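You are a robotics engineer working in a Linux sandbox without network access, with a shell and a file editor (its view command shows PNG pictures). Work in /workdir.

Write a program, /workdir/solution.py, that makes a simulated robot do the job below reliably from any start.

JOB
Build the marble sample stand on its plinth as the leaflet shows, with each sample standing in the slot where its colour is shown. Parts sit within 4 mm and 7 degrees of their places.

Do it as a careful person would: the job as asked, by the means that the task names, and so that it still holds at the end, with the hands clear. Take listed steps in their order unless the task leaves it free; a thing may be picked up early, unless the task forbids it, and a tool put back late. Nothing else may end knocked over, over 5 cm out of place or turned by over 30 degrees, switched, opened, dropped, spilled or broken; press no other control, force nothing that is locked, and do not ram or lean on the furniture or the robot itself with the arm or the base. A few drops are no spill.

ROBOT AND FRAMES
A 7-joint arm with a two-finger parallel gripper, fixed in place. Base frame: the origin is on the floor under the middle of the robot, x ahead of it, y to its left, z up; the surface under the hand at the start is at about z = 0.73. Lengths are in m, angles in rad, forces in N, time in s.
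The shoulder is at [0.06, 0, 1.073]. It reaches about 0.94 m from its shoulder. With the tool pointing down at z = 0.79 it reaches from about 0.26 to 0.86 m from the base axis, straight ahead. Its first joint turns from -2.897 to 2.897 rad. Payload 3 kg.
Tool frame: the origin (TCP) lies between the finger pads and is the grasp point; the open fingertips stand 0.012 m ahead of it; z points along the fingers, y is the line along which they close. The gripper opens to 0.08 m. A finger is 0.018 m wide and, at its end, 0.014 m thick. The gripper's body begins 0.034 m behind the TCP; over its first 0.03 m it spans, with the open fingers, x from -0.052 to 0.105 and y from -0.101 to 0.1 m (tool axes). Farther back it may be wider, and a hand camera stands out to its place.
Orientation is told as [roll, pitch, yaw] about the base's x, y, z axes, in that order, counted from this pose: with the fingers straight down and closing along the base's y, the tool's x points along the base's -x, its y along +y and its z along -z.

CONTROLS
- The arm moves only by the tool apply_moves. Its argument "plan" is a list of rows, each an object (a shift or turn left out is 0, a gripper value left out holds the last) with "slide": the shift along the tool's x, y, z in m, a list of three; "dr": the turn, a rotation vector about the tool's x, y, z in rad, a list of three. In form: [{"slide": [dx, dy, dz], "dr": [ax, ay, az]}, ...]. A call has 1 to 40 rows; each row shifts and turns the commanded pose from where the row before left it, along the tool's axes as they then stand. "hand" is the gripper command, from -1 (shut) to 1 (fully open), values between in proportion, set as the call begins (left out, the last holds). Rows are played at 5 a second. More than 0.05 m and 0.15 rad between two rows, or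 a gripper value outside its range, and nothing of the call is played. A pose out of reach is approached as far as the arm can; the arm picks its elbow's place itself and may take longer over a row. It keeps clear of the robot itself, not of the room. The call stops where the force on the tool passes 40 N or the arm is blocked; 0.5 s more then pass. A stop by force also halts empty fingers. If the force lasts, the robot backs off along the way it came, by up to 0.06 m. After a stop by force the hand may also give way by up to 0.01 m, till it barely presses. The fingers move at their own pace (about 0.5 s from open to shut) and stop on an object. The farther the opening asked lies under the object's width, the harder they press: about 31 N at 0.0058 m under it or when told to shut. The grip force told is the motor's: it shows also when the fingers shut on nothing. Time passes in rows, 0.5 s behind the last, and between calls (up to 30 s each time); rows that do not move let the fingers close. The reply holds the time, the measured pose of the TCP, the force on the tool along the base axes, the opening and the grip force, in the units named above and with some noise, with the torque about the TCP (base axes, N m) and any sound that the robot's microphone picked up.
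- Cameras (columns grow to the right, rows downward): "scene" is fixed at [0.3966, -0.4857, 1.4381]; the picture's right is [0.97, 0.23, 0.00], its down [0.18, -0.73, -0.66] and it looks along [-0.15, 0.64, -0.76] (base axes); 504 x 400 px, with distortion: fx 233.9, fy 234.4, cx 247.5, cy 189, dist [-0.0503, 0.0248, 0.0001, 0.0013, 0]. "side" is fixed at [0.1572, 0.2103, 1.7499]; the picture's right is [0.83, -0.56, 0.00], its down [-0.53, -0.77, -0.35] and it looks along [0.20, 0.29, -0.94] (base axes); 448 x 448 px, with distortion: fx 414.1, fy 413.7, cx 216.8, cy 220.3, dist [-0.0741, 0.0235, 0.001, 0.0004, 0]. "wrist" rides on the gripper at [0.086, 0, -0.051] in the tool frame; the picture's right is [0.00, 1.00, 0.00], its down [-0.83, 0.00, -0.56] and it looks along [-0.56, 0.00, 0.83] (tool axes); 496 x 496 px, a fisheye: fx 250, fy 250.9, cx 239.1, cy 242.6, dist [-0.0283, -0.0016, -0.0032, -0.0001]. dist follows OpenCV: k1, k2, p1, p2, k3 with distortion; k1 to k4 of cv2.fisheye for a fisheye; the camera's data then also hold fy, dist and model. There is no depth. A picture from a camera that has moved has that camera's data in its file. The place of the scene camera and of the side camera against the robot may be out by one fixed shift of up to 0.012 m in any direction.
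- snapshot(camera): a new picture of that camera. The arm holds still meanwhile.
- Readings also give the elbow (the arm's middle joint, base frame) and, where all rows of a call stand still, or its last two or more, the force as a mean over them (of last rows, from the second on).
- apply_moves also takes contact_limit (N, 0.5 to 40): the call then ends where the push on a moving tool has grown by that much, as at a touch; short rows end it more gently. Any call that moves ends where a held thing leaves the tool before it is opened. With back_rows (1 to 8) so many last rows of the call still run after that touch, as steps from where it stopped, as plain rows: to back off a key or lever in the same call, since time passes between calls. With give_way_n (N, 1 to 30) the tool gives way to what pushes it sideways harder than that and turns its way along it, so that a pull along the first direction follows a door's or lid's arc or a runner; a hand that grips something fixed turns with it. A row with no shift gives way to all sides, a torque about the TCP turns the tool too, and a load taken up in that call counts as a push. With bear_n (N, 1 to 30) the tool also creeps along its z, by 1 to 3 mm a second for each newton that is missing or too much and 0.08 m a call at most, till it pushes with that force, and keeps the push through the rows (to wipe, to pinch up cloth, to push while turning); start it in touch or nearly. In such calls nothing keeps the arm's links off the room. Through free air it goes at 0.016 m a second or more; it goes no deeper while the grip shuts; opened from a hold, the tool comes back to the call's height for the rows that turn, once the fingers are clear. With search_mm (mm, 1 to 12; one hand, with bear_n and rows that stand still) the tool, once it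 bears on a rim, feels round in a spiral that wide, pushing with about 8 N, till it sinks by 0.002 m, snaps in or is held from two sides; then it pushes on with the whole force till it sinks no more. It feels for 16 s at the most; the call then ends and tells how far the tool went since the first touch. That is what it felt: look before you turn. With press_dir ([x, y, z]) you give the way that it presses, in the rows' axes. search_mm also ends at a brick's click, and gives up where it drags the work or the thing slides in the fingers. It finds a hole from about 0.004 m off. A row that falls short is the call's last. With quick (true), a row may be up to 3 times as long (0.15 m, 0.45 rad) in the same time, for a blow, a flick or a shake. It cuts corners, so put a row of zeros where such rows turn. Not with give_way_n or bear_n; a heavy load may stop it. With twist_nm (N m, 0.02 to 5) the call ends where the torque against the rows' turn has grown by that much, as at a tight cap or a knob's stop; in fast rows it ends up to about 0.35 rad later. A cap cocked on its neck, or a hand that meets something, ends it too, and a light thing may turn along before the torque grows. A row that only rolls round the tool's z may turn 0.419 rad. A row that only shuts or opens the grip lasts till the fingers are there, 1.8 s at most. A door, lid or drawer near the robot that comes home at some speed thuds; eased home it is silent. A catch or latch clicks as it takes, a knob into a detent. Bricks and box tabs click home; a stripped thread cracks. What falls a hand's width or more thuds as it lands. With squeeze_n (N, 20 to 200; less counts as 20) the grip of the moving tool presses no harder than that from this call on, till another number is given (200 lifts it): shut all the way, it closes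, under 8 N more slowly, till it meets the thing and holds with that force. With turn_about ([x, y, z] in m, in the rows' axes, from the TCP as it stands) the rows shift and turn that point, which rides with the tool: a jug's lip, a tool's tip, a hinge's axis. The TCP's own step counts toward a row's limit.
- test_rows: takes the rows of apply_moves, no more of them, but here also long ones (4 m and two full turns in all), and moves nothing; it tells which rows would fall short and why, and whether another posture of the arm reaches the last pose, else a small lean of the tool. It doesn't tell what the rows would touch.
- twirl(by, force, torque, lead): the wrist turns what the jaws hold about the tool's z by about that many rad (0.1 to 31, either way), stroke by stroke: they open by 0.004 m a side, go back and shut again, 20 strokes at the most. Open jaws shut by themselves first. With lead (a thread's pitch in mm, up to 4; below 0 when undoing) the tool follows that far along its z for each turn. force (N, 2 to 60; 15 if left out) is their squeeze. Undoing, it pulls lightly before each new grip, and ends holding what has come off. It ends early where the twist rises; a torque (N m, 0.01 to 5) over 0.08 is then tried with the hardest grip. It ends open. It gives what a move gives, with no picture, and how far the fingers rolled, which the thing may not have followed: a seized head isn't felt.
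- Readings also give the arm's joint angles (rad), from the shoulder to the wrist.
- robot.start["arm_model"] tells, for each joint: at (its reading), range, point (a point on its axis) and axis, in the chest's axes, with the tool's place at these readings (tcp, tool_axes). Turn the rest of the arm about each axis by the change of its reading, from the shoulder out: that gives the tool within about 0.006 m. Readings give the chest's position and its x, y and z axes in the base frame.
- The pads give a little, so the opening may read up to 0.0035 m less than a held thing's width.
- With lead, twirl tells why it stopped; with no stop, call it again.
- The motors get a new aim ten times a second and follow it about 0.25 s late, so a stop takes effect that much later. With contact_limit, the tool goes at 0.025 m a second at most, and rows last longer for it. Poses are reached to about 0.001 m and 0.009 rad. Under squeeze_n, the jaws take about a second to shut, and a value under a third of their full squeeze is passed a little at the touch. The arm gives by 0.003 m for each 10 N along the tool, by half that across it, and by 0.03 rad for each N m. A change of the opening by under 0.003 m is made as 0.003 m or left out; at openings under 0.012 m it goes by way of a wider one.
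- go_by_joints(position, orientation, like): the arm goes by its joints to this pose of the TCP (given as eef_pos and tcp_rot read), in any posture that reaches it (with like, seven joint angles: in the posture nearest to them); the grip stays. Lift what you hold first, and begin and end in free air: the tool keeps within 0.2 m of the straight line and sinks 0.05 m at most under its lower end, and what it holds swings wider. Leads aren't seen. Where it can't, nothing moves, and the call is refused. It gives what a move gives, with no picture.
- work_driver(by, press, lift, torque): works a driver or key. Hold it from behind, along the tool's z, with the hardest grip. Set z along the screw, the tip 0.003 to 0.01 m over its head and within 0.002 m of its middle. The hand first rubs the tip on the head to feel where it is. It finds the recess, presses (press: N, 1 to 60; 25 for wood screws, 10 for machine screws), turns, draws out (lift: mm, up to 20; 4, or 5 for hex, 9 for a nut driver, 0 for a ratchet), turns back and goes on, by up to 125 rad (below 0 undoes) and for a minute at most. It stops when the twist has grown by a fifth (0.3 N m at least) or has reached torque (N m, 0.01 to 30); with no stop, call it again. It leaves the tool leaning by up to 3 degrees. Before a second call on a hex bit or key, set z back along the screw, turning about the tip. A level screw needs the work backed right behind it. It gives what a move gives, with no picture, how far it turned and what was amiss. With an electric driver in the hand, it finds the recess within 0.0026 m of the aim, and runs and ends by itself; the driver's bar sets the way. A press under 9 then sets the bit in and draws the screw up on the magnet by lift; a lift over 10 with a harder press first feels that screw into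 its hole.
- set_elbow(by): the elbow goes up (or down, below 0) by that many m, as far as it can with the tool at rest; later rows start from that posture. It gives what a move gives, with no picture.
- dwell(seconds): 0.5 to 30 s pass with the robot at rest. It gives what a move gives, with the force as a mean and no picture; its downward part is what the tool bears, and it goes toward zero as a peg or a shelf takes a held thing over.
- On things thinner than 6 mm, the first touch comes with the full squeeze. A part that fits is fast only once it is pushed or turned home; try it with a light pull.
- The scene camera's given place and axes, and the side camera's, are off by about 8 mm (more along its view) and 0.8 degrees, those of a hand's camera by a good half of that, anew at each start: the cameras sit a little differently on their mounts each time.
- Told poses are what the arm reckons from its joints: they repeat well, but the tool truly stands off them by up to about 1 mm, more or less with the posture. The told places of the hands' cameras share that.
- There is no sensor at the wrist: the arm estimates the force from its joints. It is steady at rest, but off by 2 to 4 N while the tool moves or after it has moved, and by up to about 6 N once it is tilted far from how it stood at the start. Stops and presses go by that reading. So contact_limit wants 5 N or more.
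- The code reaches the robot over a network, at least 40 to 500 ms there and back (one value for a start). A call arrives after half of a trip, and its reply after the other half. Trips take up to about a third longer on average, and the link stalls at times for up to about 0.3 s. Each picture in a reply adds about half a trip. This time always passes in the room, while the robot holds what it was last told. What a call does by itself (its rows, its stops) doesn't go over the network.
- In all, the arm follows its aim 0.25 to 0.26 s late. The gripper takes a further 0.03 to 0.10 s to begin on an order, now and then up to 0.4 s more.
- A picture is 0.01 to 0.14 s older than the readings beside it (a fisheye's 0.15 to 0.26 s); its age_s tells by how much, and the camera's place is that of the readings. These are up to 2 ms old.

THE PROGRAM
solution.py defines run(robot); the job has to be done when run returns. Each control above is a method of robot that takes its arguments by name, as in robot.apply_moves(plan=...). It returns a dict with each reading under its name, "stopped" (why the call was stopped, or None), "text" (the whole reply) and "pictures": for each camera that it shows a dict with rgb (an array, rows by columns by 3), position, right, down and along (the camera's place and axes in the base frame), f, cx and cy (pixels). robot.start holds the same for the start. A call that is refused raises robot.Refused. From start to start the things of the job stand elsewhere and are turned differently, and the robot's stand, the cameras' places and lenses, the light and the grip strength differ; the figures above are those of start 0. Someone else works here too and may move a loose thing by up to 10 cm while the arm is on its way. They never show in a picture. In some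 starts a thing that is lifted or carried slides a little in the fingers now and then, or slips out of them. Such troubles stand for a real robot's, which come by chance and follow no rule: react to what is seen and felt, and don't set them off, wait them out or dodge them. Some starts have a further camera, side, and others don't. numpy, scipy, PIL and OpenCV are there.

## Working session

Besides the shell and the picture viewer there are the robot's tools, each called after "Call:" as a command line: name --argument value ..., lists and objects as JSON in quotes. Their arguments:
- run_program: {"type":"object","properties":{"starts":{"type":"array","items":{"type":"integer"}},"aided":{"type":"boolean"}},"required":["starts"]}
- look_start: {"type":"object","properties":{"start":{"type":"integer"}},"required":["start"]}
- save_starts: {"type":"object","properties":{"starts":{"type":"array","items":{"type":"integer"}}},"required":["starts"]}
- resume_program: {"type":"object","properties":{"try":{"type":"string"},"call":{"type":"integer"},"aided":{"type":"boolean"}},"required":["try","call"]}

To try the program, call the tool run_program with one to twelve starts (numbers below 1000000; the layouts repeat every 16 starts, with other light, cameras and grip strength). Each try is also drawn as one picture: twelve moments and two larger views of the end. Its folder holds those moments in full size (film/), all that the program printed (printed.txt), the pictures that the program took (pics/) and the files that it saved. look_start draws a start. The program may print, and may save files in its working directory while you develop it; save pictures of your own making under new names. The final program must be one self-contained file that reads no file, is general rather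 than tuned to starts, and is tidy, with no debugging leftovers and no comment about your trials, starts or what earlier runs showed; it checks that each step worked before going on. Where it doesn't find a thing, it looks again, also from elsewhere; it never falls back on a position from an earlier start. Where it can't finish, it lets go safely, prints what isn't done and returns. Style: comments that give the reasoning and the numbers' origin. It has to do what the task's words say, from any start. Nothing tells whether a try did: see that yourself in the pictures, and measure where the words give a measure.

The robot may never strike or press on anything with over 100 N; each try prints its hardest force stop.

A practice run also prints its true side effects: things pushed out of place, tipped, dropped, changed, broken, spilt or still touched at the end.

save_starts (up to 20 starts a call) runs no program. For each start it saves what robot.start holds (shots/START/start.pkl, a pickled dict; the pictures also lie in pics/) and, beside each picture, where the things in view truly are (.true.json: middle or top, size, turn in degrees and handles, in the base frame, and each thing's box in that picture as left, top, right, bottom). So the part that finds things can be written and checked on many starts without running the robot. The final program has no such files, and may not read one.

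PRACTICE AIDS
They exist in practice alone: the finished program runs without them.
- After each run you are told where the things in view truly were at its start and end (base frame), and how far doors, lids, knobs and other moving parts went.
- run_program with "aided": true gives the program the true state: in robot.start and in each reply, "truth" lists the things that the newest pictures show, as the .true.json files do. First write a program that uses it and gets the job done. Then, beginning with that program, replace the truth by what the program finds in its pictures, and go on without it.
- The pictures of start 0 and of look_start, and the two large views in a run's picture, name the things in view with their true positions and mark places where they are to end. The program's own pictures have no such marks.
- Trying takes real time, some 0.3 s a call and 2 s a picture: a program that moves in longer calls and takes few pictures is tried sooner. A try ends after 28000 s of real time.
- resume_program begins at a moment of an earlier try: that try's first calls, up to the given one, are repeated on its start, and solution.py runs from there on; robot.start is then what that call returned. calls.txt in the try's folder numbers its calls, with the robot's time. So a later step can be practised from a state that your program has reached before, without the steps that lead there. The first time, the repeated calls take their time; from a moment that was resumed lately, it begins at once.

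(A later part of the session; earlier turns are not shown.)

```bash
cd /workdir && cat src/g_bench.py
```

```text
# Views in the plinth's frame, as arguments of looking_at. The first three show the whole bench;
# the next five ring the plinth for the calibration; the rest are for what has not been found.
OVERVIEWS = [(0, 0, 0, 440, 0, 28), (-280, 30, 0, 440, 10, 28), (280, -40, 0, 440, -20, 28)]
RING = [(0, 0, 0, 300, -75, 15), (0, 0, 0, 280, -30, 40), (0, -60, 0, 260, 0, 8),
        (0, 0, 0, 280, 30, 40), (0, 0, 0, 300, 75, 15)]
FURTHER = [(300, 60, 0, 380, 10, 35), (250, -150, 0, 380, -50, 10), (0, 120, 0, 400, 0, 40),
           (-330, 0, 0, 380, 40, 25), (-150, -150, 0, 400, 0, 10)]
# Views round a spot: distance, yaw and slant. The first three that can be reached are used.
AROUND = [(320, 0, 30), (320, 70, 28), (320, -70, 28), (320, 0, 5), (340, 35, 40), (340, -35, 40),
          (400, 0, 45)]
INSPECTION = [(0, 0, 70, 300, 0, 42), (0, 0, 70, 300, -40, 35), (0, 0, 70, 300, 40, 35),
              (0, 0, 70, 280, 0, 15)]


class Bench:
    """What stands on the table: finds it all, and keeps track of it."""

    def __init__(self, arm):
        self.arm, self.table = arm, 0.73
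        self.plinth, self.holder, self.things, self.parts = None, None, [], []
        self.hold = None

    def others(self, *but):
        """The things on the table, without the one in the hand."""
        return [t for t in self.things if t not in but and not (self.hold and t is self.hold.part)]

    def standing(self, *but):
        return posed(self.others(*but))

    def space(self, *but):
        return Space(self.standing(*but), self.table)

    def group(self, base):
        return [base] + [thing for thing in self.things if thing.base is base]

    def look(self, picture=None):
        view = self.arm.look(picture)
        ahead = view.camera[:3, 3] + 0.2 * view.camera[:3, 2]
        view.table = table_tone(view, np.r_[ahead[:2], self.table])
        return view

    def look_from(self, spots, frame):
        """Takes pictures from over all that the kit holds: its tallest part stands 0.18 m high."""
        views = []
        for pose in (frame @ looking_at(*spot) for spot in spots):
            if reachable(pose):
                self.arm.go(pose, rest=3)
                views.append(self.look())
        return views

    def find_plinth(self, picture):
        """Finds the plinth roughly: from where the hand starts, or else from both sides of that."""
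        start, body = self.arm.pose, [(PLINTH, HERE)]
        probes = pattern(body, GREEN_STONE)
        for swing in (0, 25, -25, 50, -50):
            if swing:
                self.arm.go(turn(Z * swing * DEG) @ raised(start, 0.08), rest=3)
            view = self.look(None if swing else picture)
            middle = np.r_[self.arm.pose[:2, 3], self.table + 22 * MM]
            # Only the slots tell its front from its back.
            fits = [Fit([view], placed(body, pose), pose, loose(20, 8, 0.01, 5),
                        span=loose(20, 0, 0, 6))
                    for _, guess in candidates([view], middle, 0.6, probes, all_round(180, 6), 2)
                    for pose in (guess, guess @ turn(Z * np.pi))]
            note("plinth", [round(fit.support, 2) for fit in fits])
            best = max(fits, key=lambda fit: fit.support, default=None)
            if best and best.support > 0.75:
                return raised(level(best.pose), middle[2] - best.pose[2, 3])
        raise Trouble("the plinth was not found")

    def find_kit(self, views):
        """The rack, the cheeks' holder, the leaflet and both rails."""
        def fits(name, body, probes, height, yaws, need, count=1):
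            middle = np.r_[self.plinth.pose[:2, 3], self.table + height * MM]
            poses = []
            for fit in find(views, body, probes, middle, 0.65, yaws + heading(self.plinth.pose)):
                note("kit", name, fit.score, fit.support, fit.merit, six(fit.pose))
                taken = Space([(body[0][0], pose) for pose in poses], 0)
                if fit.merit > need and taken.gap(apply(fit.pose, body[0][0].core)) > 0:
                    poses.append(fit.pose)
            if len(poses) < count:
                raise Trouble(f"the {name} was not found")
            return poses[:count]

        # Rack, holder and leaflet are set out for whoever faces the plinth.
        facing = all_round(124, 4) - 60 * DEG
        rail = [(RAIL, HERE)]
        return (fits("rack", FULL_RACK, RACK_PATTERN, 18, facing, 0.45)
                + fits("cheeks' holder", FULL_HOLDER, pattern(FULL_HOLDER[1:], DARK_WOOD), 24,
                       facing, 0.45)
                + fits("leaflet", [(LEAFLET, SHEET)], LEAFLET_PATTERN, 3, facing, 0.55)
                + fits("rail", rail, pattern(rail, PALE_WOOD), 24, all_round(180, 4), 0.6, 2))

    def survey(self, picture):
        rough = self.find_plinth(picture)
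        views = self.look_from(OVERVIEWS, rough)
        self.arm.mount_error, pose = calibrate(views + self.look_from(RING, rough), rough)
        for view in views:
            view.camera = view.told @ self.arm.mount_error
        self.table = pose[2, 3] - 22 * MM
        self.plinth = Part("plinth", PLINTH, pose, GREEN_STONE)
        try:
            self.list_parts(views, *self.find_kit(views))
        except Trouble as trouble:
            print(f"Looking again, since {trouble}.")
            views = self.look_from(FURTHER + OVERVIEWS, pose)
            self.list_parts(views, *self.find_kit(views))

    def list_parts(self, views, rack, holder, leaflet, *rails):
        """Reads the leaflet's colours, and lists the parts in the order of the leaflet's steps."""
        rack, holder = Part("rack", RACK, rack, BARE), Part("holder", CHEEK_HOLDER, holder, BARE)
        leaflet = Part("leaflet", LEAFLET, leaflet @ SHEET, anything)
        shown = [colour_at(views, apply(leaflet.pose, SWATCH + (x * MM, 0, z * MM)))
                 for x, z in SHOWN]
        found = [colour_at(views, apply(rack.pose @ inner, SAMPLE_TOP)) for inner in SAMPLES_HELD]
        order, margin = match_colours(shown, found)
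        note("colours", order, margin)
        # The likest two of nine well-told colours differ by 0.15 on this scale.
        if margin < 0.04:
            raise Trouble("the samples' colours could not be told apart")

        cheeks, parts = [], []
        for name, side, inner in zip(("left cheek", "right cheek"), (-1, 1), CHEEKS_HELD):
            cheeks.append(Part(name, CHEEK, holder.pose @ inner, DARK_WOOD, holder))
            cheeks[-1].seats = [(self.plinth, shift(side * CHEEK_X * MM, CHEEK_Y * MM,
                                                    -CHEEK_DEPTH * MM))]
        # The rails go in before the header, which would stand in the hand's way.
        for name, pose, (y, floor) in zip(("front rail", "back rail"), rails, SEATS):
            parts.append(Part(name, RAIL, pose, PALE_WOOD))
            parts[-1].seats = [(cheek, shift(0, y * MM, (floor - RAIL_NOTCH + 24) * MM))
                               for cheek in cheeks]
        parts.append(Part("header", HEADER, rack.pose @ HEADER_HELD, GREEN_PAINT, rack))
        parts[-1].seats = [(cheek, shift(0, FORK[0] * MM, (FORK[1] - HEADER_NOTCH) * MM))
                           for cheek in cheeks]
        # The outer samples of a row go first, while there is room for a finger on both sides.
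        rows = (("front", self.plinth, FRONT_Y), ("middle", parts[0], 0), ("back", parts[1], 0))
        for row, (name, host, y) in enumerate(rows):
            for column, side in ((0, "left"), (2, "right"), (1, "centre")):
                k = order[3 * row + column]
                parts.append(Part(f"{side} sample of the {name} row", SAMPLE,
                                  rack.pose @ SAMPLES_HELD[k], like(found[k] - 0.25 * Z, (0.08, 0.08, 0.3)),
                                  rack))
                parts[-1].seats = [(host, shift((column - 1) * PITCH * MM, y * MM,
                                                -SAMPLE_DEPTH * MM))]
        self.holder, self.parts = holder, cheeks + parts
        self.things = [self.plinth, rack, holder, leaflet] + self.parts

    def follow(self, view, base, held=()):
        """Refits a base and all that stands in it as one body. False if it isn't where it was.

        This also takes out the arm's own error of about 1 mm, which changes with its posture.
        """
        group = self.group(base)
        fit = Fit([view], posed(group), base.pose, loose(2, 1.5, 0.3, 0.7),
                  self.standing(*group) + list(held), loose(2.5, 1.5, 0, 0))
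        note("follow", base.name, fit.six / loose(1, 1, 1, 1), fit.support, fit.merit, round(fit.count))
        if fit.merit < 0.4:
            return False
        for thing in group:
            thing.pose = fit.move @ thing.pose
        return True

    def relocate(self, view, base, held=()):
        """Looks for a base that has been moved, with all that stands in it."""
        group, frame = self.group(base), level(base.pose)
        body = [(thing.shape, inv(frame) @ thing.pose) for thing in group]
        probes = [probe for thing, member in zip(group, body) if thing.looks is not BARE
                  for probe in pattern([member], thing.looks)]
        yaws = heading(frame) + all_round(124, 4) - 60 * DEG
        fits = find([view], body, probes, frame[:3, 3], 0.15, yaws, held) if probes else []
        note("relocate", base.name, [(round(fit.merit, 2), six(fit.move)) for fit in fits[:2]])
        if fits and fits[0].merit > 0.5:
            for thing in group:
                thing.pose = fits[0].move @ thing.pose

    def refit(self, views, part, pose, sigma, span=None, start=(0,) * 6, held=()):
        """Fits one part. sigma and span count about its middle, along and across the level."""
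        flat = pose[:3, np.abs(pose[2, :2]).argmin()]
        frame = shift(*apply(pose, part.shape.centre)) @ turn(Z * np.arctan2(flat[1], flat[0]))
        fit = Fit(views, [(part.shape, pose)], frame, sigma, self.standing(part) + list(held), span,
                  start)
        fit.pose = fit.move @ pose
        note("refit", part.name, fit.six / loose(1, 1, 1, 1), fit.support, fit.merit, round(fit.count))
        return fit

    def colour_shows(self, view, part, pose):
        """How well the part's colour shows where it would be at pose, from 0 to 1."""
        points = apply(pose, part.shape.core)
        points = points[view.open_to(points, self.standing(part))]
        return part.looks(tones_at(view, points)).mean() if len(points) > 4 else 0

    def confirm(self, view, part):
        """Whether a part shows in its seat, by its edges and its colour. It may be stuck higher."""
        fit = self.refit([view], part, part.goal(), loose(0.8, 3, 1, 0.7), loose(0, 4.5, 0, 0),
                         np.r_[3 * MM * Z, 0, 0, 0])
        colour = self.colour_shows(view, part, fit.pose)
        note("confirm", part.name, fit.merit, colour, part.misses(fit.pose).mean(0) * 1000)
        if fit.merit > 0.45 and colour > 0.2 and part.stands_at(part.goal(), fit.pose):
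            self.seat(part, fit.pose)
            return True
        return False

    def seat(self, part, pose):
        """Notes a part as built in. It rests on its seat's floor, somewhere within the play."""
        x, y, _, _, _, yaw = as_six(inv(part.goal()) @ pose)
        part.pose = part.goal() @ shift(*np.clip([x, y], -MM, MM)) @ turn(Z * yaw)
        part.base, part.lost = self.plinth, False

    def guesses(self, clues, part, radius):
        """Poses that a lost part may have."""
        middle, centre = np.r_[part.middle()[:2], self.table], shift(*part.shape.centre)
        poses = Hunt(clues, part.shape, middle, radius).poses(RESTS[part.shape])
        # Only its slots tell which side of a rail is up, and only its notches the header's foot.
        rolls = all_round(360, {RAIL: 90, HEADER: 180}.get(part.shape, 360))
        return [pose @ centre @ turn(X * roll) @ inv(centre) for pose in poses for roll in rolls][:12]

    def spot(self, views, part, radius):
        """Looks for a lost part in any pose, within radius of the last one known. True if found."""
        clues = [Clues(view, part, self.others(part), self.table) for view in views]
        home = part.home and part.home[0].pose @ part.home[1]
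        best, found, space = 0.25, None, self.space(part)
        known = [part.pose] + [home] * bool(part.home)
        # The hunt goes by chance, so it is repeated while no clear match has come up.
        for _ in views:
            for guess in known + self.guesses(clues, part, radius):
                fit = self.refit(views, part, guess, loose(5, 5, 4, 4), loose(3, 0, 0, 2))
                colour = np.mean([clue.colour(apply(fit.pose, part.shape.core)) for clue in clues])
                note("spot", part.name, fit.merit, colour, six(fit.pose), space.gap(apply(fit.pose, part.shape.skin)) * 1000) if fit.merit * colour > 0.1 else None
                # It has to rest on something.
                if (fit.merit > 0.4 and space.gap(apply(fit.pose, part.shape.skin)) < 5 * MM
                        and fit.merit * max(colour, 0) ** 0.5 > best):
                    best, found = fit.merit * colour ** 0.5, fit
            if found and found.merit > 0.68:
                break
            known = [found.pose] if found else []
        note("best", setattr(self, "best", best))
        if found is None:
            return False
        # Of poses that look alike, it has the one that it takes the least turn to get into.
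        part.pose = max((found.pose @ twin for twin in TWINS[part.shape]),
                        key=lambda pose: np.trace(inv(part.pose) @ pose))
        part.base, part.lost = None, False
        if part.stands_at(part.goal(), part.pose):
            self.seat(part, part.pose)
        elif part.home and part.stands_at(home, part.pose):
            part.pose, part.base = home, part.home[0]
        note("found", part.name, best, found.merit, part.base and part.base.name, six(part.pose), part.middle() * 1000)
        return True

    def free_places(self, part, rest):
        """Places for a part on the table in front of the plinth, 30 mm clear of all else."""
        if part.shape is HEADER and abs(rest[2, 0]) > 0.9:
            # On its end the header stands only in a slot: those of the cheeks' holder are free.
            return [self.holder.pose @ slot @ turn(Z * yaw * DEG) @ rest
                    for slot in CHEEKS_HELD for yaw in (90, -90)]
        frame = raised(level(self.plinth.pose), self.table - self.plinth.pose[2, 3])
        space = Space(self.standing(part), 0)
        places = [shift(x * MM, y * MM) @ turn(Z * yaw) @ rest for y in (-160, -220, -280)
                  for x in (0, -100, 100, -200, 200, -300, 300) for yaw in all_round(360, 45)]
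        # The table ends about 0.4 m in front of the plinth's middle.
        return [frame @ place for place in places
                if apply(place, part.shape.corners)[:, 1].min() > -0.34
                and space.gap(apply(frame @ place, part.shape.skin)) >= Space.FAR]

    def moves(self, part, pose, ranks):
        """Yields (pose, grip, place, rank): into the stand (rank -1), then to the ranked rests."""
        space, shape = self.space(part), part.shape
        twins = [pose, pose @ HALF_TURN] if shape is RAIL else [pose]
        for move in space.moves(part, twins, GRIPS[shape], [part.goal()]):
            yield (*move, -1)
        for rank, rest in enumerate(RESTS[shape][:ranks]):
            grips = pinches(shape, pose) + pinches(shape, rest) + GRIPS[shape]
            for move in islice(space.moves(part, [pose], grips, self.free_places(part, rest)), 24):
                yield (*move, rank)

    def plan(self, part):
        """The grip for a part, and a place on the table for it if it can't go straight in.

        A place will do only if the part can be brought on from there, by ever better ways of
        resting, into the stand.
        """
        dead_ends = set()

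        def first_move(start, ranks):
            for pose, grip, place, rank in self.moves(part, start, ranks):
                if rank < 0:
                    return pose, grip, None
                if place.tobytes() not in dead_ends and first_move(place, rank):
                    return pose, grip, place
                dead_ends.add(place.tobytes())
            return None

        move = first_move(part.pose, len(RESTS[part.shape]))
        if not move:
            raise Trouble("there is no room to grip it")
        part.pose = move[0]
        return move[1:]
```

```bash
cd /workdir && cat src/a_geom.py src/b_view.py
```

```text
from contextlib import suppress
from functools import cache
from itertools import compress, islice

import numpy as np
import cv2
from scipy.optimize import least_squares, linear_sum_assignment
from scipy.spatial.transform import Rotation

# Poses are 4x4 matrices in metres; figures of the parts are written in millimetres.
MM = 1e-3
DEG = np.pi / 180
X, Y, Z = np.eye(3)
HERE = np.eye(4)
RANDOM = np.random.default_rng(0)


class Trouble(Exception):
    """A step did not go as planned."""


def shift(x=0.0, y=0.0, z=0.0):
    pose = np.eye(4)
    pose[:3, 3] = x, y, z
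    return pose


def turn(vector):
    pose = np.eye(4)
    pose[:3, :3] = Rotation.from_rotvec(vector).as_matrix()
    return pose


def step(six):
    """The pose made of a shift and a rotation vector."""
    return shift(*six[:3]) @ turn(six[3:])


def as_six(pose):
    return np.r_[pose[:3, 3], Rotation.from_matrix(pose[:3, :3]).as_rotvec()]


def inv(pose):
    out = np.eye(4)
    out[:3, :3] = pose[:3, :3].T
    out[:3, 3] = -pose[:3, :3].T @ pose[:3, 3]
    return out


def apply(pose, points):
    return points @ pose[:3, :3].T + pose[:3, 3]


def raised(pose, height):
    return shift(z=height) @ pose


def level(pose):
    """The same pose with its z axis upright."""
    return shift(*pose[:3, 3]) @ turn(Z * heading(pose))


def wrap(angle):
    return (angle + np.pi) % (2 * np.pi) - np.pi


def heading(pose):
    return np.arctan2(pose[1, 0], pose[0, 0])


def spread(low, high, spacing):
    """The middles of equal pieces of an interval that are no longer than spacing."""
    n = max(1, int(np.ceil((high - low) / spacing)))
    return low + (np.arange(n) + 0.5) * (high - low) / n


def all_round(degrees, spacing):
    return np.arange(0, degrees, spacing) * DEG


def lattice(*axes):
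    return np.stack(np.meshgrid(*axes, indexing="ij"), -1).reshape(-1, len(axes))


def skin(boxes, spacing):
    """Points all over the surfaces of boxes, corners and edges included."""
    out = []
    for box in boxes:
        points = lattice(*[np.linspace(a, b, int(np.ceil((b - a) / spacing)) + 1) for a, b in box])
        out.append(points[(np.isclose(points, box[:, 0]) | np.isclose(points, box[:, 1])).any(1)])
    return np.vstack(out)


def distance(boxes, points):
    """Signed distance of each point from the nearest of the boxes."""
    off = np.abs(points[:, None] - boxes.mean(2)) - 0.5 * (boxes[..., 1] - boxes[..., 0])
    return (np.linalg.norm(np.maximum(off, 0), axis=2) + np.minimum(off.max(2), 0)).min(1)


def entry(boxes, eye, rays, margin=0.0):
    """At how many times its length each ray from the eye enters the boxes, grown by margin."""
    rays = np.where(np.abs(rays) < 1e-9, 1e-9, rays)[:, None]
    a, b = (boxes[..., 0] - margin - eye) / rays, (boxes[..., 1] + margin - eye) / rays
    enter, leave = np.minimum(a, b).max(2), np.maximum(a, b).min(2)
    return np.where((enter < leave) & (leave > 0), enter, np.inf).min(1)


def hidden(boxes, eye, points, margin):
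    return entry(boxes, eye, points - eye, margin) < 1


def boxes_mm(rows):
    return np.array(rows, float).reshape(-1, 3, 2) * MM


class Shape:
    """Boxes (x0, x1, y0, y1, z0, z1 in mm) less cut-outs, with the edges that a picture shows."""

    def __init__(self, solids, cuts=(), piece=6 * MM, rounding=0.3 * MM):
        self.solids, self.cuts, self.rounding = boxes_mm(solids), boxes_mm(cuts), rounding
        self.bounds = np.c_[self.solids[..., 0].min(0), self.solids[..., 1].max(0)]
        self.centre, self.corners = self.bounds.mean(1), lattice(*self.bounds)
        self.skin = skin(self.solids, 6 * MM)
        self.core = skin(self.solids + np.array([2 * MM, -2 * MM]), 8 * MM)
        planes = [np.unique(np.r_[self.solids, self.cuts][:, a].round(6)) for a in range(3)]
        cells = lattice(*[0.5 * (p[1:] + p[:-1]) for p in planes])
        full = distance(self.solids, cells) < 0
        if len(self.cuts):
            full &= distance(self.cuts, cells) > 0
        full = np.pad(full.reshape([len(p) - 1 for p in planes]), 1)
        # An outer edge runs where just one of the four cells round a grid line is solid. Short
        # edges get four pieces too: they alone tell where a part is along its length.
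        pieces = []
        for a, b, c in ((0, 1, 2), (1, 2, 0), (2, 0, 1)):
            grid = full.transpose(a, b, c)
            for j, k in np.ndindex(len(planes[b]), len(planes[c])):
                four = grid[:, j:j + 2, k:k + 2].reshape(-1, 4)
                kind = np.where(four.sum(1) == 1, four.argmax(1), -1)
                ends = np.flatnonzero(np.diff(kind))
                for first, last in zip(ends[:-1], ends[1:]):
                    if kind[last] < 0:
                        continue
                    e = np.eye(3)
                    low, high = planes[a][first] + MM, planes[a][last] - MM
                    middles = spread(low, high, np.clip((high - low) / 3.9, MM, piece))
                    for m in middles:
                        pieces.append((m * e[a] + planes[b][j] * e[b] + planes[c][k] * e[c],
                                       e[a] * (high - low) / len(middles),
                                       e[b] * (1 - 2 * (kind[last] // 2)),
                                       e[c] * (1 - 2 * (kind[last] % 2))))
        pieces = np.array(pieces)
        self.middle, self.run, self.faces = pieces[:, 0], pieces[:, 1], pieces[:, 2:]
        # The rim of a cut-out is told apart, since the dark side of it is known.
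        self.rim = (distance(self.cuts, self.middle) < 1e-6 if len(self.cuts)
                    else np.zeros(len(pieces), bool))


def centred(x, y, half_x, half_y, z0, z1):
    return x - half_x, x + half_x, y - half_y, y + half_y, z0, z1


# The kit, as measured in close pictures. In each part's frame x runs to the right, y to the
# back and z up, as the part stands in the finished stand. Every joint has 1.5 mm of play.
PITCH = 62          # from one sample slot to the next
CHEEK_X, CHEEK_Y = 104, 20      # the plinth's long slots
FRONT_Y = -58       # the plinth's row of sample slots
CHEEK_DEPTH, SAMPLE_DEPTH = 16, 12      # of their slots
SEATS = ((-32, 40), (14, 82))   # y and floor of the rail seats in a cheek, each 12 deep
FORK = (46, 156)    # y and floor of the fork in a cheek's post
RAIL_NOTCH, HEADER_NOTCH = 6, 12        # depth of the notches by which they straddle the cheeks

# Plinth, rail and the two holders have their origin in the middle of their top.
PLINTH = Shape([centred(0, 0, 125, 88, -22, 0)],
               [centred(s * CHEEK_X, CHEEK_Y, 6.75, 56.75, -CHEEK_DEPTH, 0) for s in (-1, 1)]
               + [centred(k * PITCH, FRONT_Y, 25.75, 6.75, -SAMPLE_DEPTH, 0) for k in (-1, 0, 1)])
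RAIL = Shape([centred(0, 0, 120, 14, -24, 0)],
             [centred(k * PITCH, 0, 25.75, 6.75, -SAMPLE_DEPTH, 0) for k in (-1, 0, 1)]
             + [centred(s * CHEEK_X, 0, 6.75, 14, -24, RAIL_NOTCH - 24) for s in (-1, 1)])
RACK = Shape([centred(0, 0, 130, 105, -18, 0)], piece=10 * MM)
CHEEK_HOLDER = Shape([centred(0, 0, 60, 70, -24, 0)],
                     [centred(x, 0, 6.75, 56.75, -18, 0) for x in (-33, 33)], piece=8 * MM)
# Cheek, header and sample have theirs in the middle of their foot.
CHEEK = Shape([(-6, 6) + yz for yz in (
    (-56, 56, 0, 40), (-56, -46.75, 0, 52), (-17.25, 56, 0, 52), (-8.5, 56, 0, 82),
    (-8.5, -0.75, 0, 94), (28.75, 56, 0, 94), (36, 56, 0, 156), (36, 42.25, 0, 174),
    (49.75, 56, 0, 174))])
HEADER = Shape([centred(0, 0, 120, 3, 0, 46)],
               [centred(s * CHEEK_X, 0, 6.75, 3, 0, HEADER_NOTCH) for s in (-1, 1)])
SAMPLE = Shape([centred(0, 0, 25, 6, 0, 50)], piece=4 * MM, rounding=1.2 * MM)
# The leaflet is an A3 sheet; its origin is the middle of its lower edge, and z runs up the sheet.
LEAFLET = Shape([(-210, 210, 0, 2, 0, 297)], piece=15 * MM)
LEAFLET_LEAN = 30 * DEG

# Where the parts stand in their holders as they are delivered.
CHEEKS_HELD = [shift(x * MM, 0, -18 * MM) for x in (-33, 33)]
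SAMPLES_HELD = [shift(x * MM, y * MM, -12 * MM) for y in (-85, -30, 25) for x in (-82, 0, 82)]
HEADER_HELD = shift(0, 85 * MM, -12 * MM)

# The hand in the tool frame: the body in three tiers, a housing on one side, the camera's stalk
# and the camera on the other.
HAND_BODY = boxes_mm([(-19, 19, -102, 102, -55, -35), (-24, 24, -104, 104, -80, -55),
                      (-32, 32, -104, 104, -130, -80), (-53, -19, -15, 15, -90, -46),
                      (-48, 48, -48, 48, -230, -130)])
HAND_CAMERA = boxes_mm([(25, 80, -7, 7, -102, -68), (72, 104, -15, 15, -92, -49),
                        (104, 117, -15, 15, -92, -58)])
DOWN = np.diag([-1.0, 1.0, -1.0, 1.0])      # the tool's axes at zero roll, pitch and yaw
# The wrist camera's nominal place in the tool frame (its axes: right, down, along).
MOUNT = shift(0.0862, 0.0005, -0.0511) @ turn(-Y * 34.26 * DEG) @ turn(Z * 90 * DEG)


def fingers(opening):
    """The boxes of both fingers: the tip, the slanting shank in two steps, and the carriage."""
    w = opening / MM / 2
    one = [(-9, 9, w, w + 15, -9, 12), (-10, 10, w + 4, w + 21, -19, -9),
           (-11, 11, w + 6, w + 27, -26, -19), (-11, 11, w + 4, w + 27, -37, -26)]
    return boxes_mm(one + [(a, b, -d, -c, e, f) for a, b, c, d, e, f in one])


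class View:
    """One picture of the wrist camera, with the hand's pose and opening when it was taken."""

    def __init__(self, picture, opening, mount_error, mount=MOUNT):
        told = np.eye(4)
        u, _, vt = np.linalg.svd(np.c_[picture["right"], picture["down"], picture["along"]])
        told[:3, :3], told[:3, 3] = u @ vt, picture["position"]
        self.told, self.hand_boxes = told, np.r_[HAND_BODY[:3], fingers(opening)]
        self.hand = told @ inv(mount)
        self.camera = told @ mount_error
        self.focal = np.array([picture["f"], picture.get("fy", picture["f"])])
        self.centre = np.array([picture["cx"], picture["cy"]])
        self.dist = np.asarray(picture["dist"], float)
        self.rgb = np.asarray(picture["rgb"], np.float32)
        # The lens blurs light, not pixel values, so edges lie true only with the gamma undone.
        self.light = (self.rgb / 255) ** 2.2

    def bent(self, angle):
        """OpenCV's fisheye model: how many focal lengths off the centre a ray's picture lies."""
        a2, k = angle * angle, self.dist
        return angle * (1 + a2 * (k[0] + a2 * (k[1] + a2 * (k[2] + a2 * k[3]))))

    def pixels(self, points):
        local = apply(inv(self.camera), points)
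        radius = np.hypot(local[..., 0], local[..., 1]) + 1e-12
        bent = self.bent(np.minimum(np.arctan2(radius, local[..., 2]), 1.5))
        return local[..., :2] * (bent / radius)[..., None] * self.focal + self.centre

    def rays(self, pixels):
        """The directions in which pixels look."""
        flat, angles = (pixels - self.centre) / self.focal, np.linspace(0, 1.3, 200)
        radius = np.linalg.norm(flat, axis=1) + 1e-12
        angle = np.interp(radius, self.bent(angles), angles)
        return np.c_[flat * (np.sin(angle) / radius)[:, None], np.cos(angle)] @ self.camera[:3, :3].T

    def inside(self, pixels, border=6):
        """Whether pixels lie in the picture and in the lens's circle (1.02 focal lengths)."""
        size = np.array(self.rgb.shape[1::-1]) - 1
        return ((np.linalg.norm(pixels - self.centre, axis=-1) < 1.02 * self.focal[0] - border)
                & (pixels > border).all(-1) & (pixels < size - border).all(-1))

    def open_to(self, points, things=(), margin=1.2 * MM):
        """Whether points can be seen past the hand and past things, given as (shape, pose)."""
        seen = self.inside(self.pixels(points))
        for boxes, pose in [(self.hand_boxes, self.hand)] + [(s.solids, p) for s, p in things]:
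            if seen.any():
                back = inv(pose)
                eye = apply(back, self.camera[:3, 3])
                seen[seen] = ~hidden(boxes, eye, apply(back, points[seen]), margin)
        return seen


def sample_image(image, pixels, smooth=cv2.INTER_LINEAR):
    flat = pixels.reshape(-1, 2).astype(np.float32)
    count = len(flat)
    # remap wants a map of under 32767 rows and columns.
    flat = np.pad(flat, ((0, 1024 - count % 1024), (0, 0))).reshape(-1, 1024, 2)
    out = cv2.remap(image, flat, None, smooth, borderMode=cv2.BORDER_REPLICATE)
    return out.reshape((-1,) + image.shape[2:])[:count].reshape(pixels.shape[:-1] + image.shape[2:])
```

```bash
cd /workdir && cp -r src old/src_v7 && cat dev/ed.py && cat dev/harness.py && cat dev/fall_test.py && cat dev/drop.sh && cat build.py
```

```text
def sub(f,a,b):
    s=open(f).read(); assert s.count(a)==1,(f,a,s.count(a)); open(f,'w').write(s.replace(a,b))
def cut(f,a,b,new):
    s=open(f).read(); i=s.index(a); j=s.index(b,i) if b else len(s); open(f,'w').write(s[:i]+new+s[j:])
G,V,C,D,A,P,B,J=['/workdir/src/%s.py'%n for n in 'a_geom b_view c_fit d_find e_arm f_plan g_bench h_job'.split()]


# ---- dev harness (never in the final file)
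import pickle as _pickle, time as _time, traceback as _tb
_run = run
class _Spy:
    def __init__(s, robot):
        s._r = robot; s.start = robot.start; s.Refused = robot.Refused; s.log = [('start', {}, robot.start)]
    def __getattr__(s, name):
        f = getattr(s._r, name)
        def call(**k):
            r = f(**k)
            q = dict(r)
            if q.get('pictures'):
                q['pictures'] = {c: dict(p, rgb=cv2.imencode('.png', np.asarray(p['rgb'], np.uint8))[1]) for c, p in q['pictures'].items()}
            s.log.append((name, k, q))
            return r
        return call
_notes = []
def note(*a):
    _notes.append('[%d] ' % (len(_spy.log) - 1) + ' '.join(str(np.round(x, 2).tolist()) if isinstance(x, (np.ndarray, float)) else str(x) for x in a))
def six(p):
    s = as_six(p); return np.r_[s[:3] / MM, s[3:] / DEG].round(2)
_spots = []; _spot, _like, _look = Bench.spot, like, Arm.look
def like(tone, scatter):
    f = _like(tone, scatter); f.args = (tone, scatter); return f
def _newlook(self, picture=None):
    v = _look(self, picture); v.idx = len(_spy.log) - 1; return v
def _newspot(self, views, part, radius):
    _spots.append(dict(i=len(_spy.log) - 1, part=part.name, radius=radius, table=self.table,
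        views=[(v.idx, v.camera.copy(), v.hand.copy(), v.hand_boxes, v.table) for v in views],
        things=[(t.name, t.pose.copy(), t.base and t.base.name, t.lost, getattr(t.looks, 'args', None), t.home and t.home[1]) for t in self.things]))
    return _spot(self, views, part, radius)
Bench.spot, Arm.look = _newspot, _newlook
_holds = []; _measure = Hold.measure
_shapes = dict(PLINTH=PLINTH, RAIL=RAIL, RACK=RACK, CHEEK_HOLDER=CHEEK_HOLDER, CHEEK=CHEEK, HEADER=HEADER, SAMPLE=SAMPLE, LEAFLET=LEAFLET)
def _sname(sh): return [k for k, v in _shapes.items() if v is sh][0]
def _newmeasure(self, view, others):
    v = view
    rec = dict(i=v.idx, view=(v.idx, v.camera.copy(), v.hand.copy(), v.hand_boxes, v.table), part=self.part.name, shape=_sname(self.part.shape),
        taken=self.taken.copy(), level=self.level.copy(), merit=self.merit, others=[(_sname(s), p.copy()) for s, p in others])
    _holds.append(rec)
    _measure(self, view, others)
    rec['pose'], rec['after'] = self.pose.copy(), self.merit
Hold.measure = _newmeasure
def run(robot):
    del _spots[:], _holds[:]
    global _spy
    _spy = _Spy(robot); del _notes[:]
    t = _time.process_time()
    try:
        _run(_spy)
    except Exception:
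        note(_tb.format_exc()); print(_tb.format_exc()[-600:])
    finally:
        note('cpu', _time.process_time() - t)
        _pickle.dump(_spy.log, open('log.pkl', 'wb'))
        _pickle.dump(_spots, open('spots.pkl', 'wb'))
        _pickle.dump(_holds, open('holds.pkl', 'wb'))
        open('notes.txt', 'w').write('\n'.join(_notes) + '\n')
# plans the recovery from random fallen poses, with no robot
import sys;args=sys.argv[1:];sys.argv=['x']
exec(open('/workdir/dev/plan_test.py').read().split("if __name__")[0])
note=lambda *a:None
import faulthandler;faulthandler.dump_traceback_later(int(os.environ.get("FT",9999)),exit=True)
rng=np.random.default_rng(int(args[0]))
for case in range(int(args[1])):
    i=int(rng.integers(16));k=int(rng.choice([0,1,2,3,4,5,7,9,12]) if len(args)<3 else rng.choice(eval(args[2])));j=world(i);b=j.bench
    for p in b.parts[:k]: p.pose=p.goal();p.base=b.plinth
    p=b.parts[k];m=p.middle();rests=RESTS[p.shape]
    r=int(rng.choice({CHEEK:[1,2],RAIL:[3,4,5],HEADER:[3,4],SAMPLE:[1,2]}[p.shape]))
    for t in range(3000):
        h=.73 if p.shape is not SAMPLE or rng.random()<.1 else .748
        pose=shift(*(m[:2]+rng.normal(0,.03+t*3e-5,2)),h)@turn(Z*(heading(p.pose)+rng.normal(0,.4)))@rests[r]
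        pts=apply(pose,p.shape.core)
        if Space(b.standing(p),0).gap(pts)>1.5*MM and (h==.73 or Space(b.standing(p),0).gap(apply(pose,p.shape.centre[None]))<8*MM): break
    p.pose=pose;p.base=None;out=[];t=time.time();gap=Space(b.standing(p),0).gap(raised(pose,.002)[None,:3,3]*0+apply(raised(pose,.002),p.shape.skin))
    try: carry(j,p,out)
    except Trouble as e: out.append('!! '+str(e))
    print(i,p.name[:12],'rest',r,'h%.3f gap %.0f'%(h,gap*1000),'%ds'%(time.time()-t),' '.join(out),flush=True)
#!/bin/bash
# dev/drop.sh '([0,1],1,.3,1)'
cd /workdir; python - "$1" <<'P'
import sys
open('/tmp/x_drop.py','w').write(open('dev/x_drop.py').read().replace('%s',sys.argv[1],1))
P
python build.py dev /tmp/x_drop.py
"""python build.py dev [extra.py] | final"""
import glob,sys,re
src=''.join(open(f).read() for f in sorted(glob.glob('/workdir/src/[a-y]_*.py')))
if sys.argv[1]=='dev':
    for f in sys.argv[2:]: src+='\n'+open(f).read()
    src+=open('/workdir/dev/harness.py').read()
else:
    src=re.sub(r'(?m)^ *note\(.*\n','',src)
    assert 'note(' not in src
compile(src,'solution.py','exec')
open('/workdir/solution.py','w').write(src)
print(len(src.splitlines()),'lines')
```

```bash
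cd /workdir && cat src/c_fit.py
```

```text
TINT = 0.3      # how far shade and reflected light change a thing's tint


def log_light(light):
    """Contrast is a ratio, so that it doesn't depend on the lamps; 0.006 stands for the grain."""
    return np.log(light.clip(0) + 0.006)


def tint_of(logs):
    return logs - logs.mean(-1, keepdims=True)


class Edges:
    """The edge pieces of posed shapes that a view should show, and the edges found beside each."""

    PEAKS = 6       # candidates kept for each piece

    def __init__(self, view, parts, others, reach, tint=None):
        eye, columns = view.camera[:3, 3], []
        for k, (shape, pose) in enumerate(parts):
            local_eye = apply(inv(pose), eye)
            toward = np.einsum("nfk,nk->nf", shape.faces, local_eye - shape.middle)
            facing = toward > 0
            keep = facing.any(1) & ~hidden(shape.solids, local_eye, shape.middle, -0.2 * MM)
            keep[keep] = view.open_to(apply(pose, shape.middle[keep]),
                                      list(parts[:k]) + list(parts[k + 1:]) + list(others))
            # Across the rim of a slot in a top face, the slot's side is the darker one.
            out = shape.faces.sum(1)
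            dark = (out - Z) * (shape.rim & (out[:, 2] > 0))[:, None]
            # Edges are rounded: an outline is where the ray grazes that, a crease is its middle.
            shares = np.where(facing.all(1, keepdims=True), 1, np.abs(toward[:, ::-1]))
            shares /= np.linalg.norm(shares, axis=1, keepdims=True)
            middle = shape.middle + shape.rounding * ((shares[..., None] * shape.faces).sum(1) - out)
            columns.append([apply(pose, middle[keep]), np.abs(shape.run[keep]).argmax(1)]
                           + [v[keep] @ pose[:3, :3].T for v in (shape.run, dark, out)])
        middle, way, run, dark, out = map(np.concatenate, zip(*columns))
        along = view.pixels(middle + run / 2) - view.pixels(middle - run / 2)
        length = np.linalg.norm(along, axis=1)
        keep = length > 0.5
        self.view, self.points, self.way = view, middle[keep], way[keep]
        self.weight = np.minimum(length[keep] / 6, 1)
        self.pixels, along = view.pixels(self.points), along[keep]
        self.normal = np.c_[-along[:, 1], along[:, 0]] / length[keep, None]
        sides = [np.sign(((view.pixels(self.points + v[keep] * MM) - self.pixels)
                          * self.normal).sum(1)) for v in (dark, out)]
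        self.find_peaks(along, *sides, reach, tint)

    def find_peaks(self, along, dark_side, out_side, reach, tint):
        offsets = np.arange(-np.ceil(reach) - 6, np.ceil(reach) + 6.01, 0.5)
        spots = (self.pixels[:, None, None] + offsets[:, None, None] * self.normal[:, None, None]
                 + spread(-0.5, 0.5, 0.25)[:, None] * along[:, None, None])
        light = sample_image(self.view.light, spots, cv2.INTER_CUBIC).mean(2)
        logs = log_light(light)

        def at(profile, px):
            return profile[:, 12 + int(2 * px):][:, :len(offsets) - 24]

        before, here, after = (np.linalg.norm(at(light, px + 1) - at(light, px - 1), axis=2)
                               for px in (-0.5, 0, 0.5))
        place = offsets[12:-12] + 0.25 * (before - after) / np.minimum(before - 2 * here + after, -1e-9)
        jump = at(logs, 1.5) - at(logs, -1.5)
        contrast = jump.mean(2) ** 2 + 4 * (tint_of(jump) ** 2).sum(2)
        quality = (here > before) * (here >= after) * contrast / (contrast + 0.3 ** 2)
        quality *= jump.mean(2) * dark_side[:, None] <= 0
        quality *= self.view.inside(at(spots, 0)[:, :, 0], 3)
        if tint is not None:
            # An edge of the thing itself has its tint on the inner side, if need be past a gleam.
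            inner = [np.where(out_side[:, None, None] > 0, at(logs, -px), at(logs, px))
                     for px in (3, 6)]
            quality /= 1 + (np.linalg.norm(tint_of(np.array(inner)) - tint, axis=3).min(0) / TINT) ** 4
        best = np.argsort(-quality, axis=1)[:, :self.PEAKS]
        self.quality = np.take_along_axis(quality, best, 1)
        self.place = np.where(self.quality > 0, np.take_along_axis(place, best, 1), 0)

    def offsets(self, move):
        """How far across itself each piece goes in the picture if the shapes move (px)."""
        return ((self.view.pixels(apply(move, self.points)) - self.pixels) * self.normal).sum(1)

    def slopes(self, frame):
        """The same for each of the six small shifts and turns of frame."""
        back = inv(frame)
        return np.stack([self.offsets(frame @ step(six) @ back) for six in 1e-5 * np.eye(6)], 1) / 1e-5


def agreement(place, quality, offsets, width):
    """For each piece, how well its best candidate matches the offset, and where that one lies."""
    miss = place - offsets[:, None]
    match = quality / (1 + (miss / width) ** 2) ** 2
    best = match.argmax(1)[:, None]
    return np.take_along_axis(match, best, 1)[:, 0], np.take_along_axis(miss, best, 1)[:, 0]


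def merit_of(found, sought):
    """The share of edges found. A rail that has moved along itself still shows all its long edges,
    so half of the merit goes by the weakest of a shape's three directions."""
    shares = [found[way] / sought[way] for way in range(3) if sought[way] >= 3.5]
    return (found.sum(0) / max(sought.sum(), 10) + np.min(shares or [0], 0)) / 2


class Fit:
    """Moves posed shapes, as one body, until their edges lie on those in the views.

    sigma says how far the body may be off, as shifts along and turns about the axes of frame.
    span gives the same as ranges (three of them at most) that are first tried out on a grid
    round start. The result is `move`, to be put before the poses, and `merit`, from 0 to 1.
    """

    NOISE = 0.6     # px for each piece: twice the scatter, as neighbouring pieces err alike

    def __init__(self, views, parts, frame, sigma, others=(), span=None, start=(0,) * 6, tint=None):
        self.views, self.parts, self.others, self.frame = views, parts, others, frame
        self.sigma, self.tint = np.maximum(sigma, 1e-7), tint
        self.six = np.array(start, float)
        if span is not None:
            self.search(np.asarray(span, float))
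        for widths in ((2.5, 1.8, 1.3), (1.0, 0.8, 0.8)):
            self.refine(widths)
        self.pose = self.move @ frame

    @property
    def move(self):
        return step(as_six(self.frame @ step(self.six) @ inv(self.frame)))

    def measure(self, reach):
        parts = [(shape, self.move @ pose) for shape, pose in self.parts]
        self.edges = [Edges(view, parts, self.others, reach, self.tint) for view in self.views]
        self.way = np.concatenate([edges.way for edges in self.edges])
        slopes = [edges.slopes(self.move @ self.frame) for edges in self.edges]
        return [np.concatenate(rows) for rows in (
            slopes, [e.place for e in self.edges], [e.quality for e in self.edges],
            [e.weight for e in self.edges])]

    def search(self, span):
        travel = np.abs(self.measure(1)[0]) * span
        ways = [travel[self.way == way] for way in range(3) if (self.way == way).sum() >= 4]
        if not ways:
            return
        # The grid is as fine as 1.2 px for most pieces of each direction, but has 25 steps a side
        # at most.
        travel = np.max([np.percentile(way, 75, axis=0) for way in ways], 0)
        reach = min(max(np.percentile(way.sum(1), 75) for way in ways) + 2, 45)
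        counts = np.minimum(np.ceil(travel / 1.2), 12).astype(int)
        grid = lattice(*[np.linspace(-s, s, 2 * n + 1) if n else [0] for s, n in zip(span, counts)])
        width = max(1.2, (travel / np.maximum(counts, 1)).max())
        slopes, place, quality, weight = self.measure(reach)
        bins = np.arange(-np.ceil(reach), np.ceil(reach) + 0.01, 0.5)
        table = (quality[:, None] / (1 + ((place[:, None] - bins[:, None]) / width) ** 2) ** 2).max(2)
        table[:, [0, -1]] = 0
        found = np.zeros((3, len(grid)))
        for row, slope, share, way in zip(table, slopes, weight, self.way):
            bin_of = np.rint((grid @ slope - bins[0]) * 2).astype(int).clip(0, len(bins) - 1)
            found[way] += share * row[bin_of]
        score = merit_of(found, np.bincount(self.way, weight, 3))
        # Among equally good matches the one nearest to the guess wins.
        score *= 1 - 0.04 * ((grid / np.maximum(span, 1e-9)) ** 2).sum(1)
        self.six = as_six(step(self.six) @ step(grid[score.argmax()]))

    def refine(self, widths):
        slopes, place, quality, weight = self.measure(2 * widths[0] + 1)
        change, prior = np.zeros(6), np.diag(self.sigma ** -2.0)
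        for width in np.repeat(widths, 2):
            match, miss = agreement(place, quality, slopes @ change, width)
            pull = slopes.T * (match * weight / self.NOISE ** 2)
            self.cover = np.linalg.inv(pull @ slopes + prior)
            change += self.cover @ (pull @ miss - prior @ (self.six + change))
        self.six = as_six(step(self.six) @ step(change))
        match = agreement(place, quality, slopes @ change, 1.5)[0]
        sought, found = np.bincount(self.way, weight, 3), np.bincount(self.way, match * weight, 3)
        self.count, self.support = sought.sum(), found.sum() / max(sought.sum(), 10)
        self.merit = merit_of(found, sought)


def loose(across, up, tilt, yaw):
    """A sigma or span in mm and degrees, for a frame whose z points up."""
    return np.array([across * MM, across * MM, up * MM, tilt * DEG, tilt * DEG, yaw * DEG])


def best_fit(fits):
    return max(fits, key=lambda fit: fit.merit)
```

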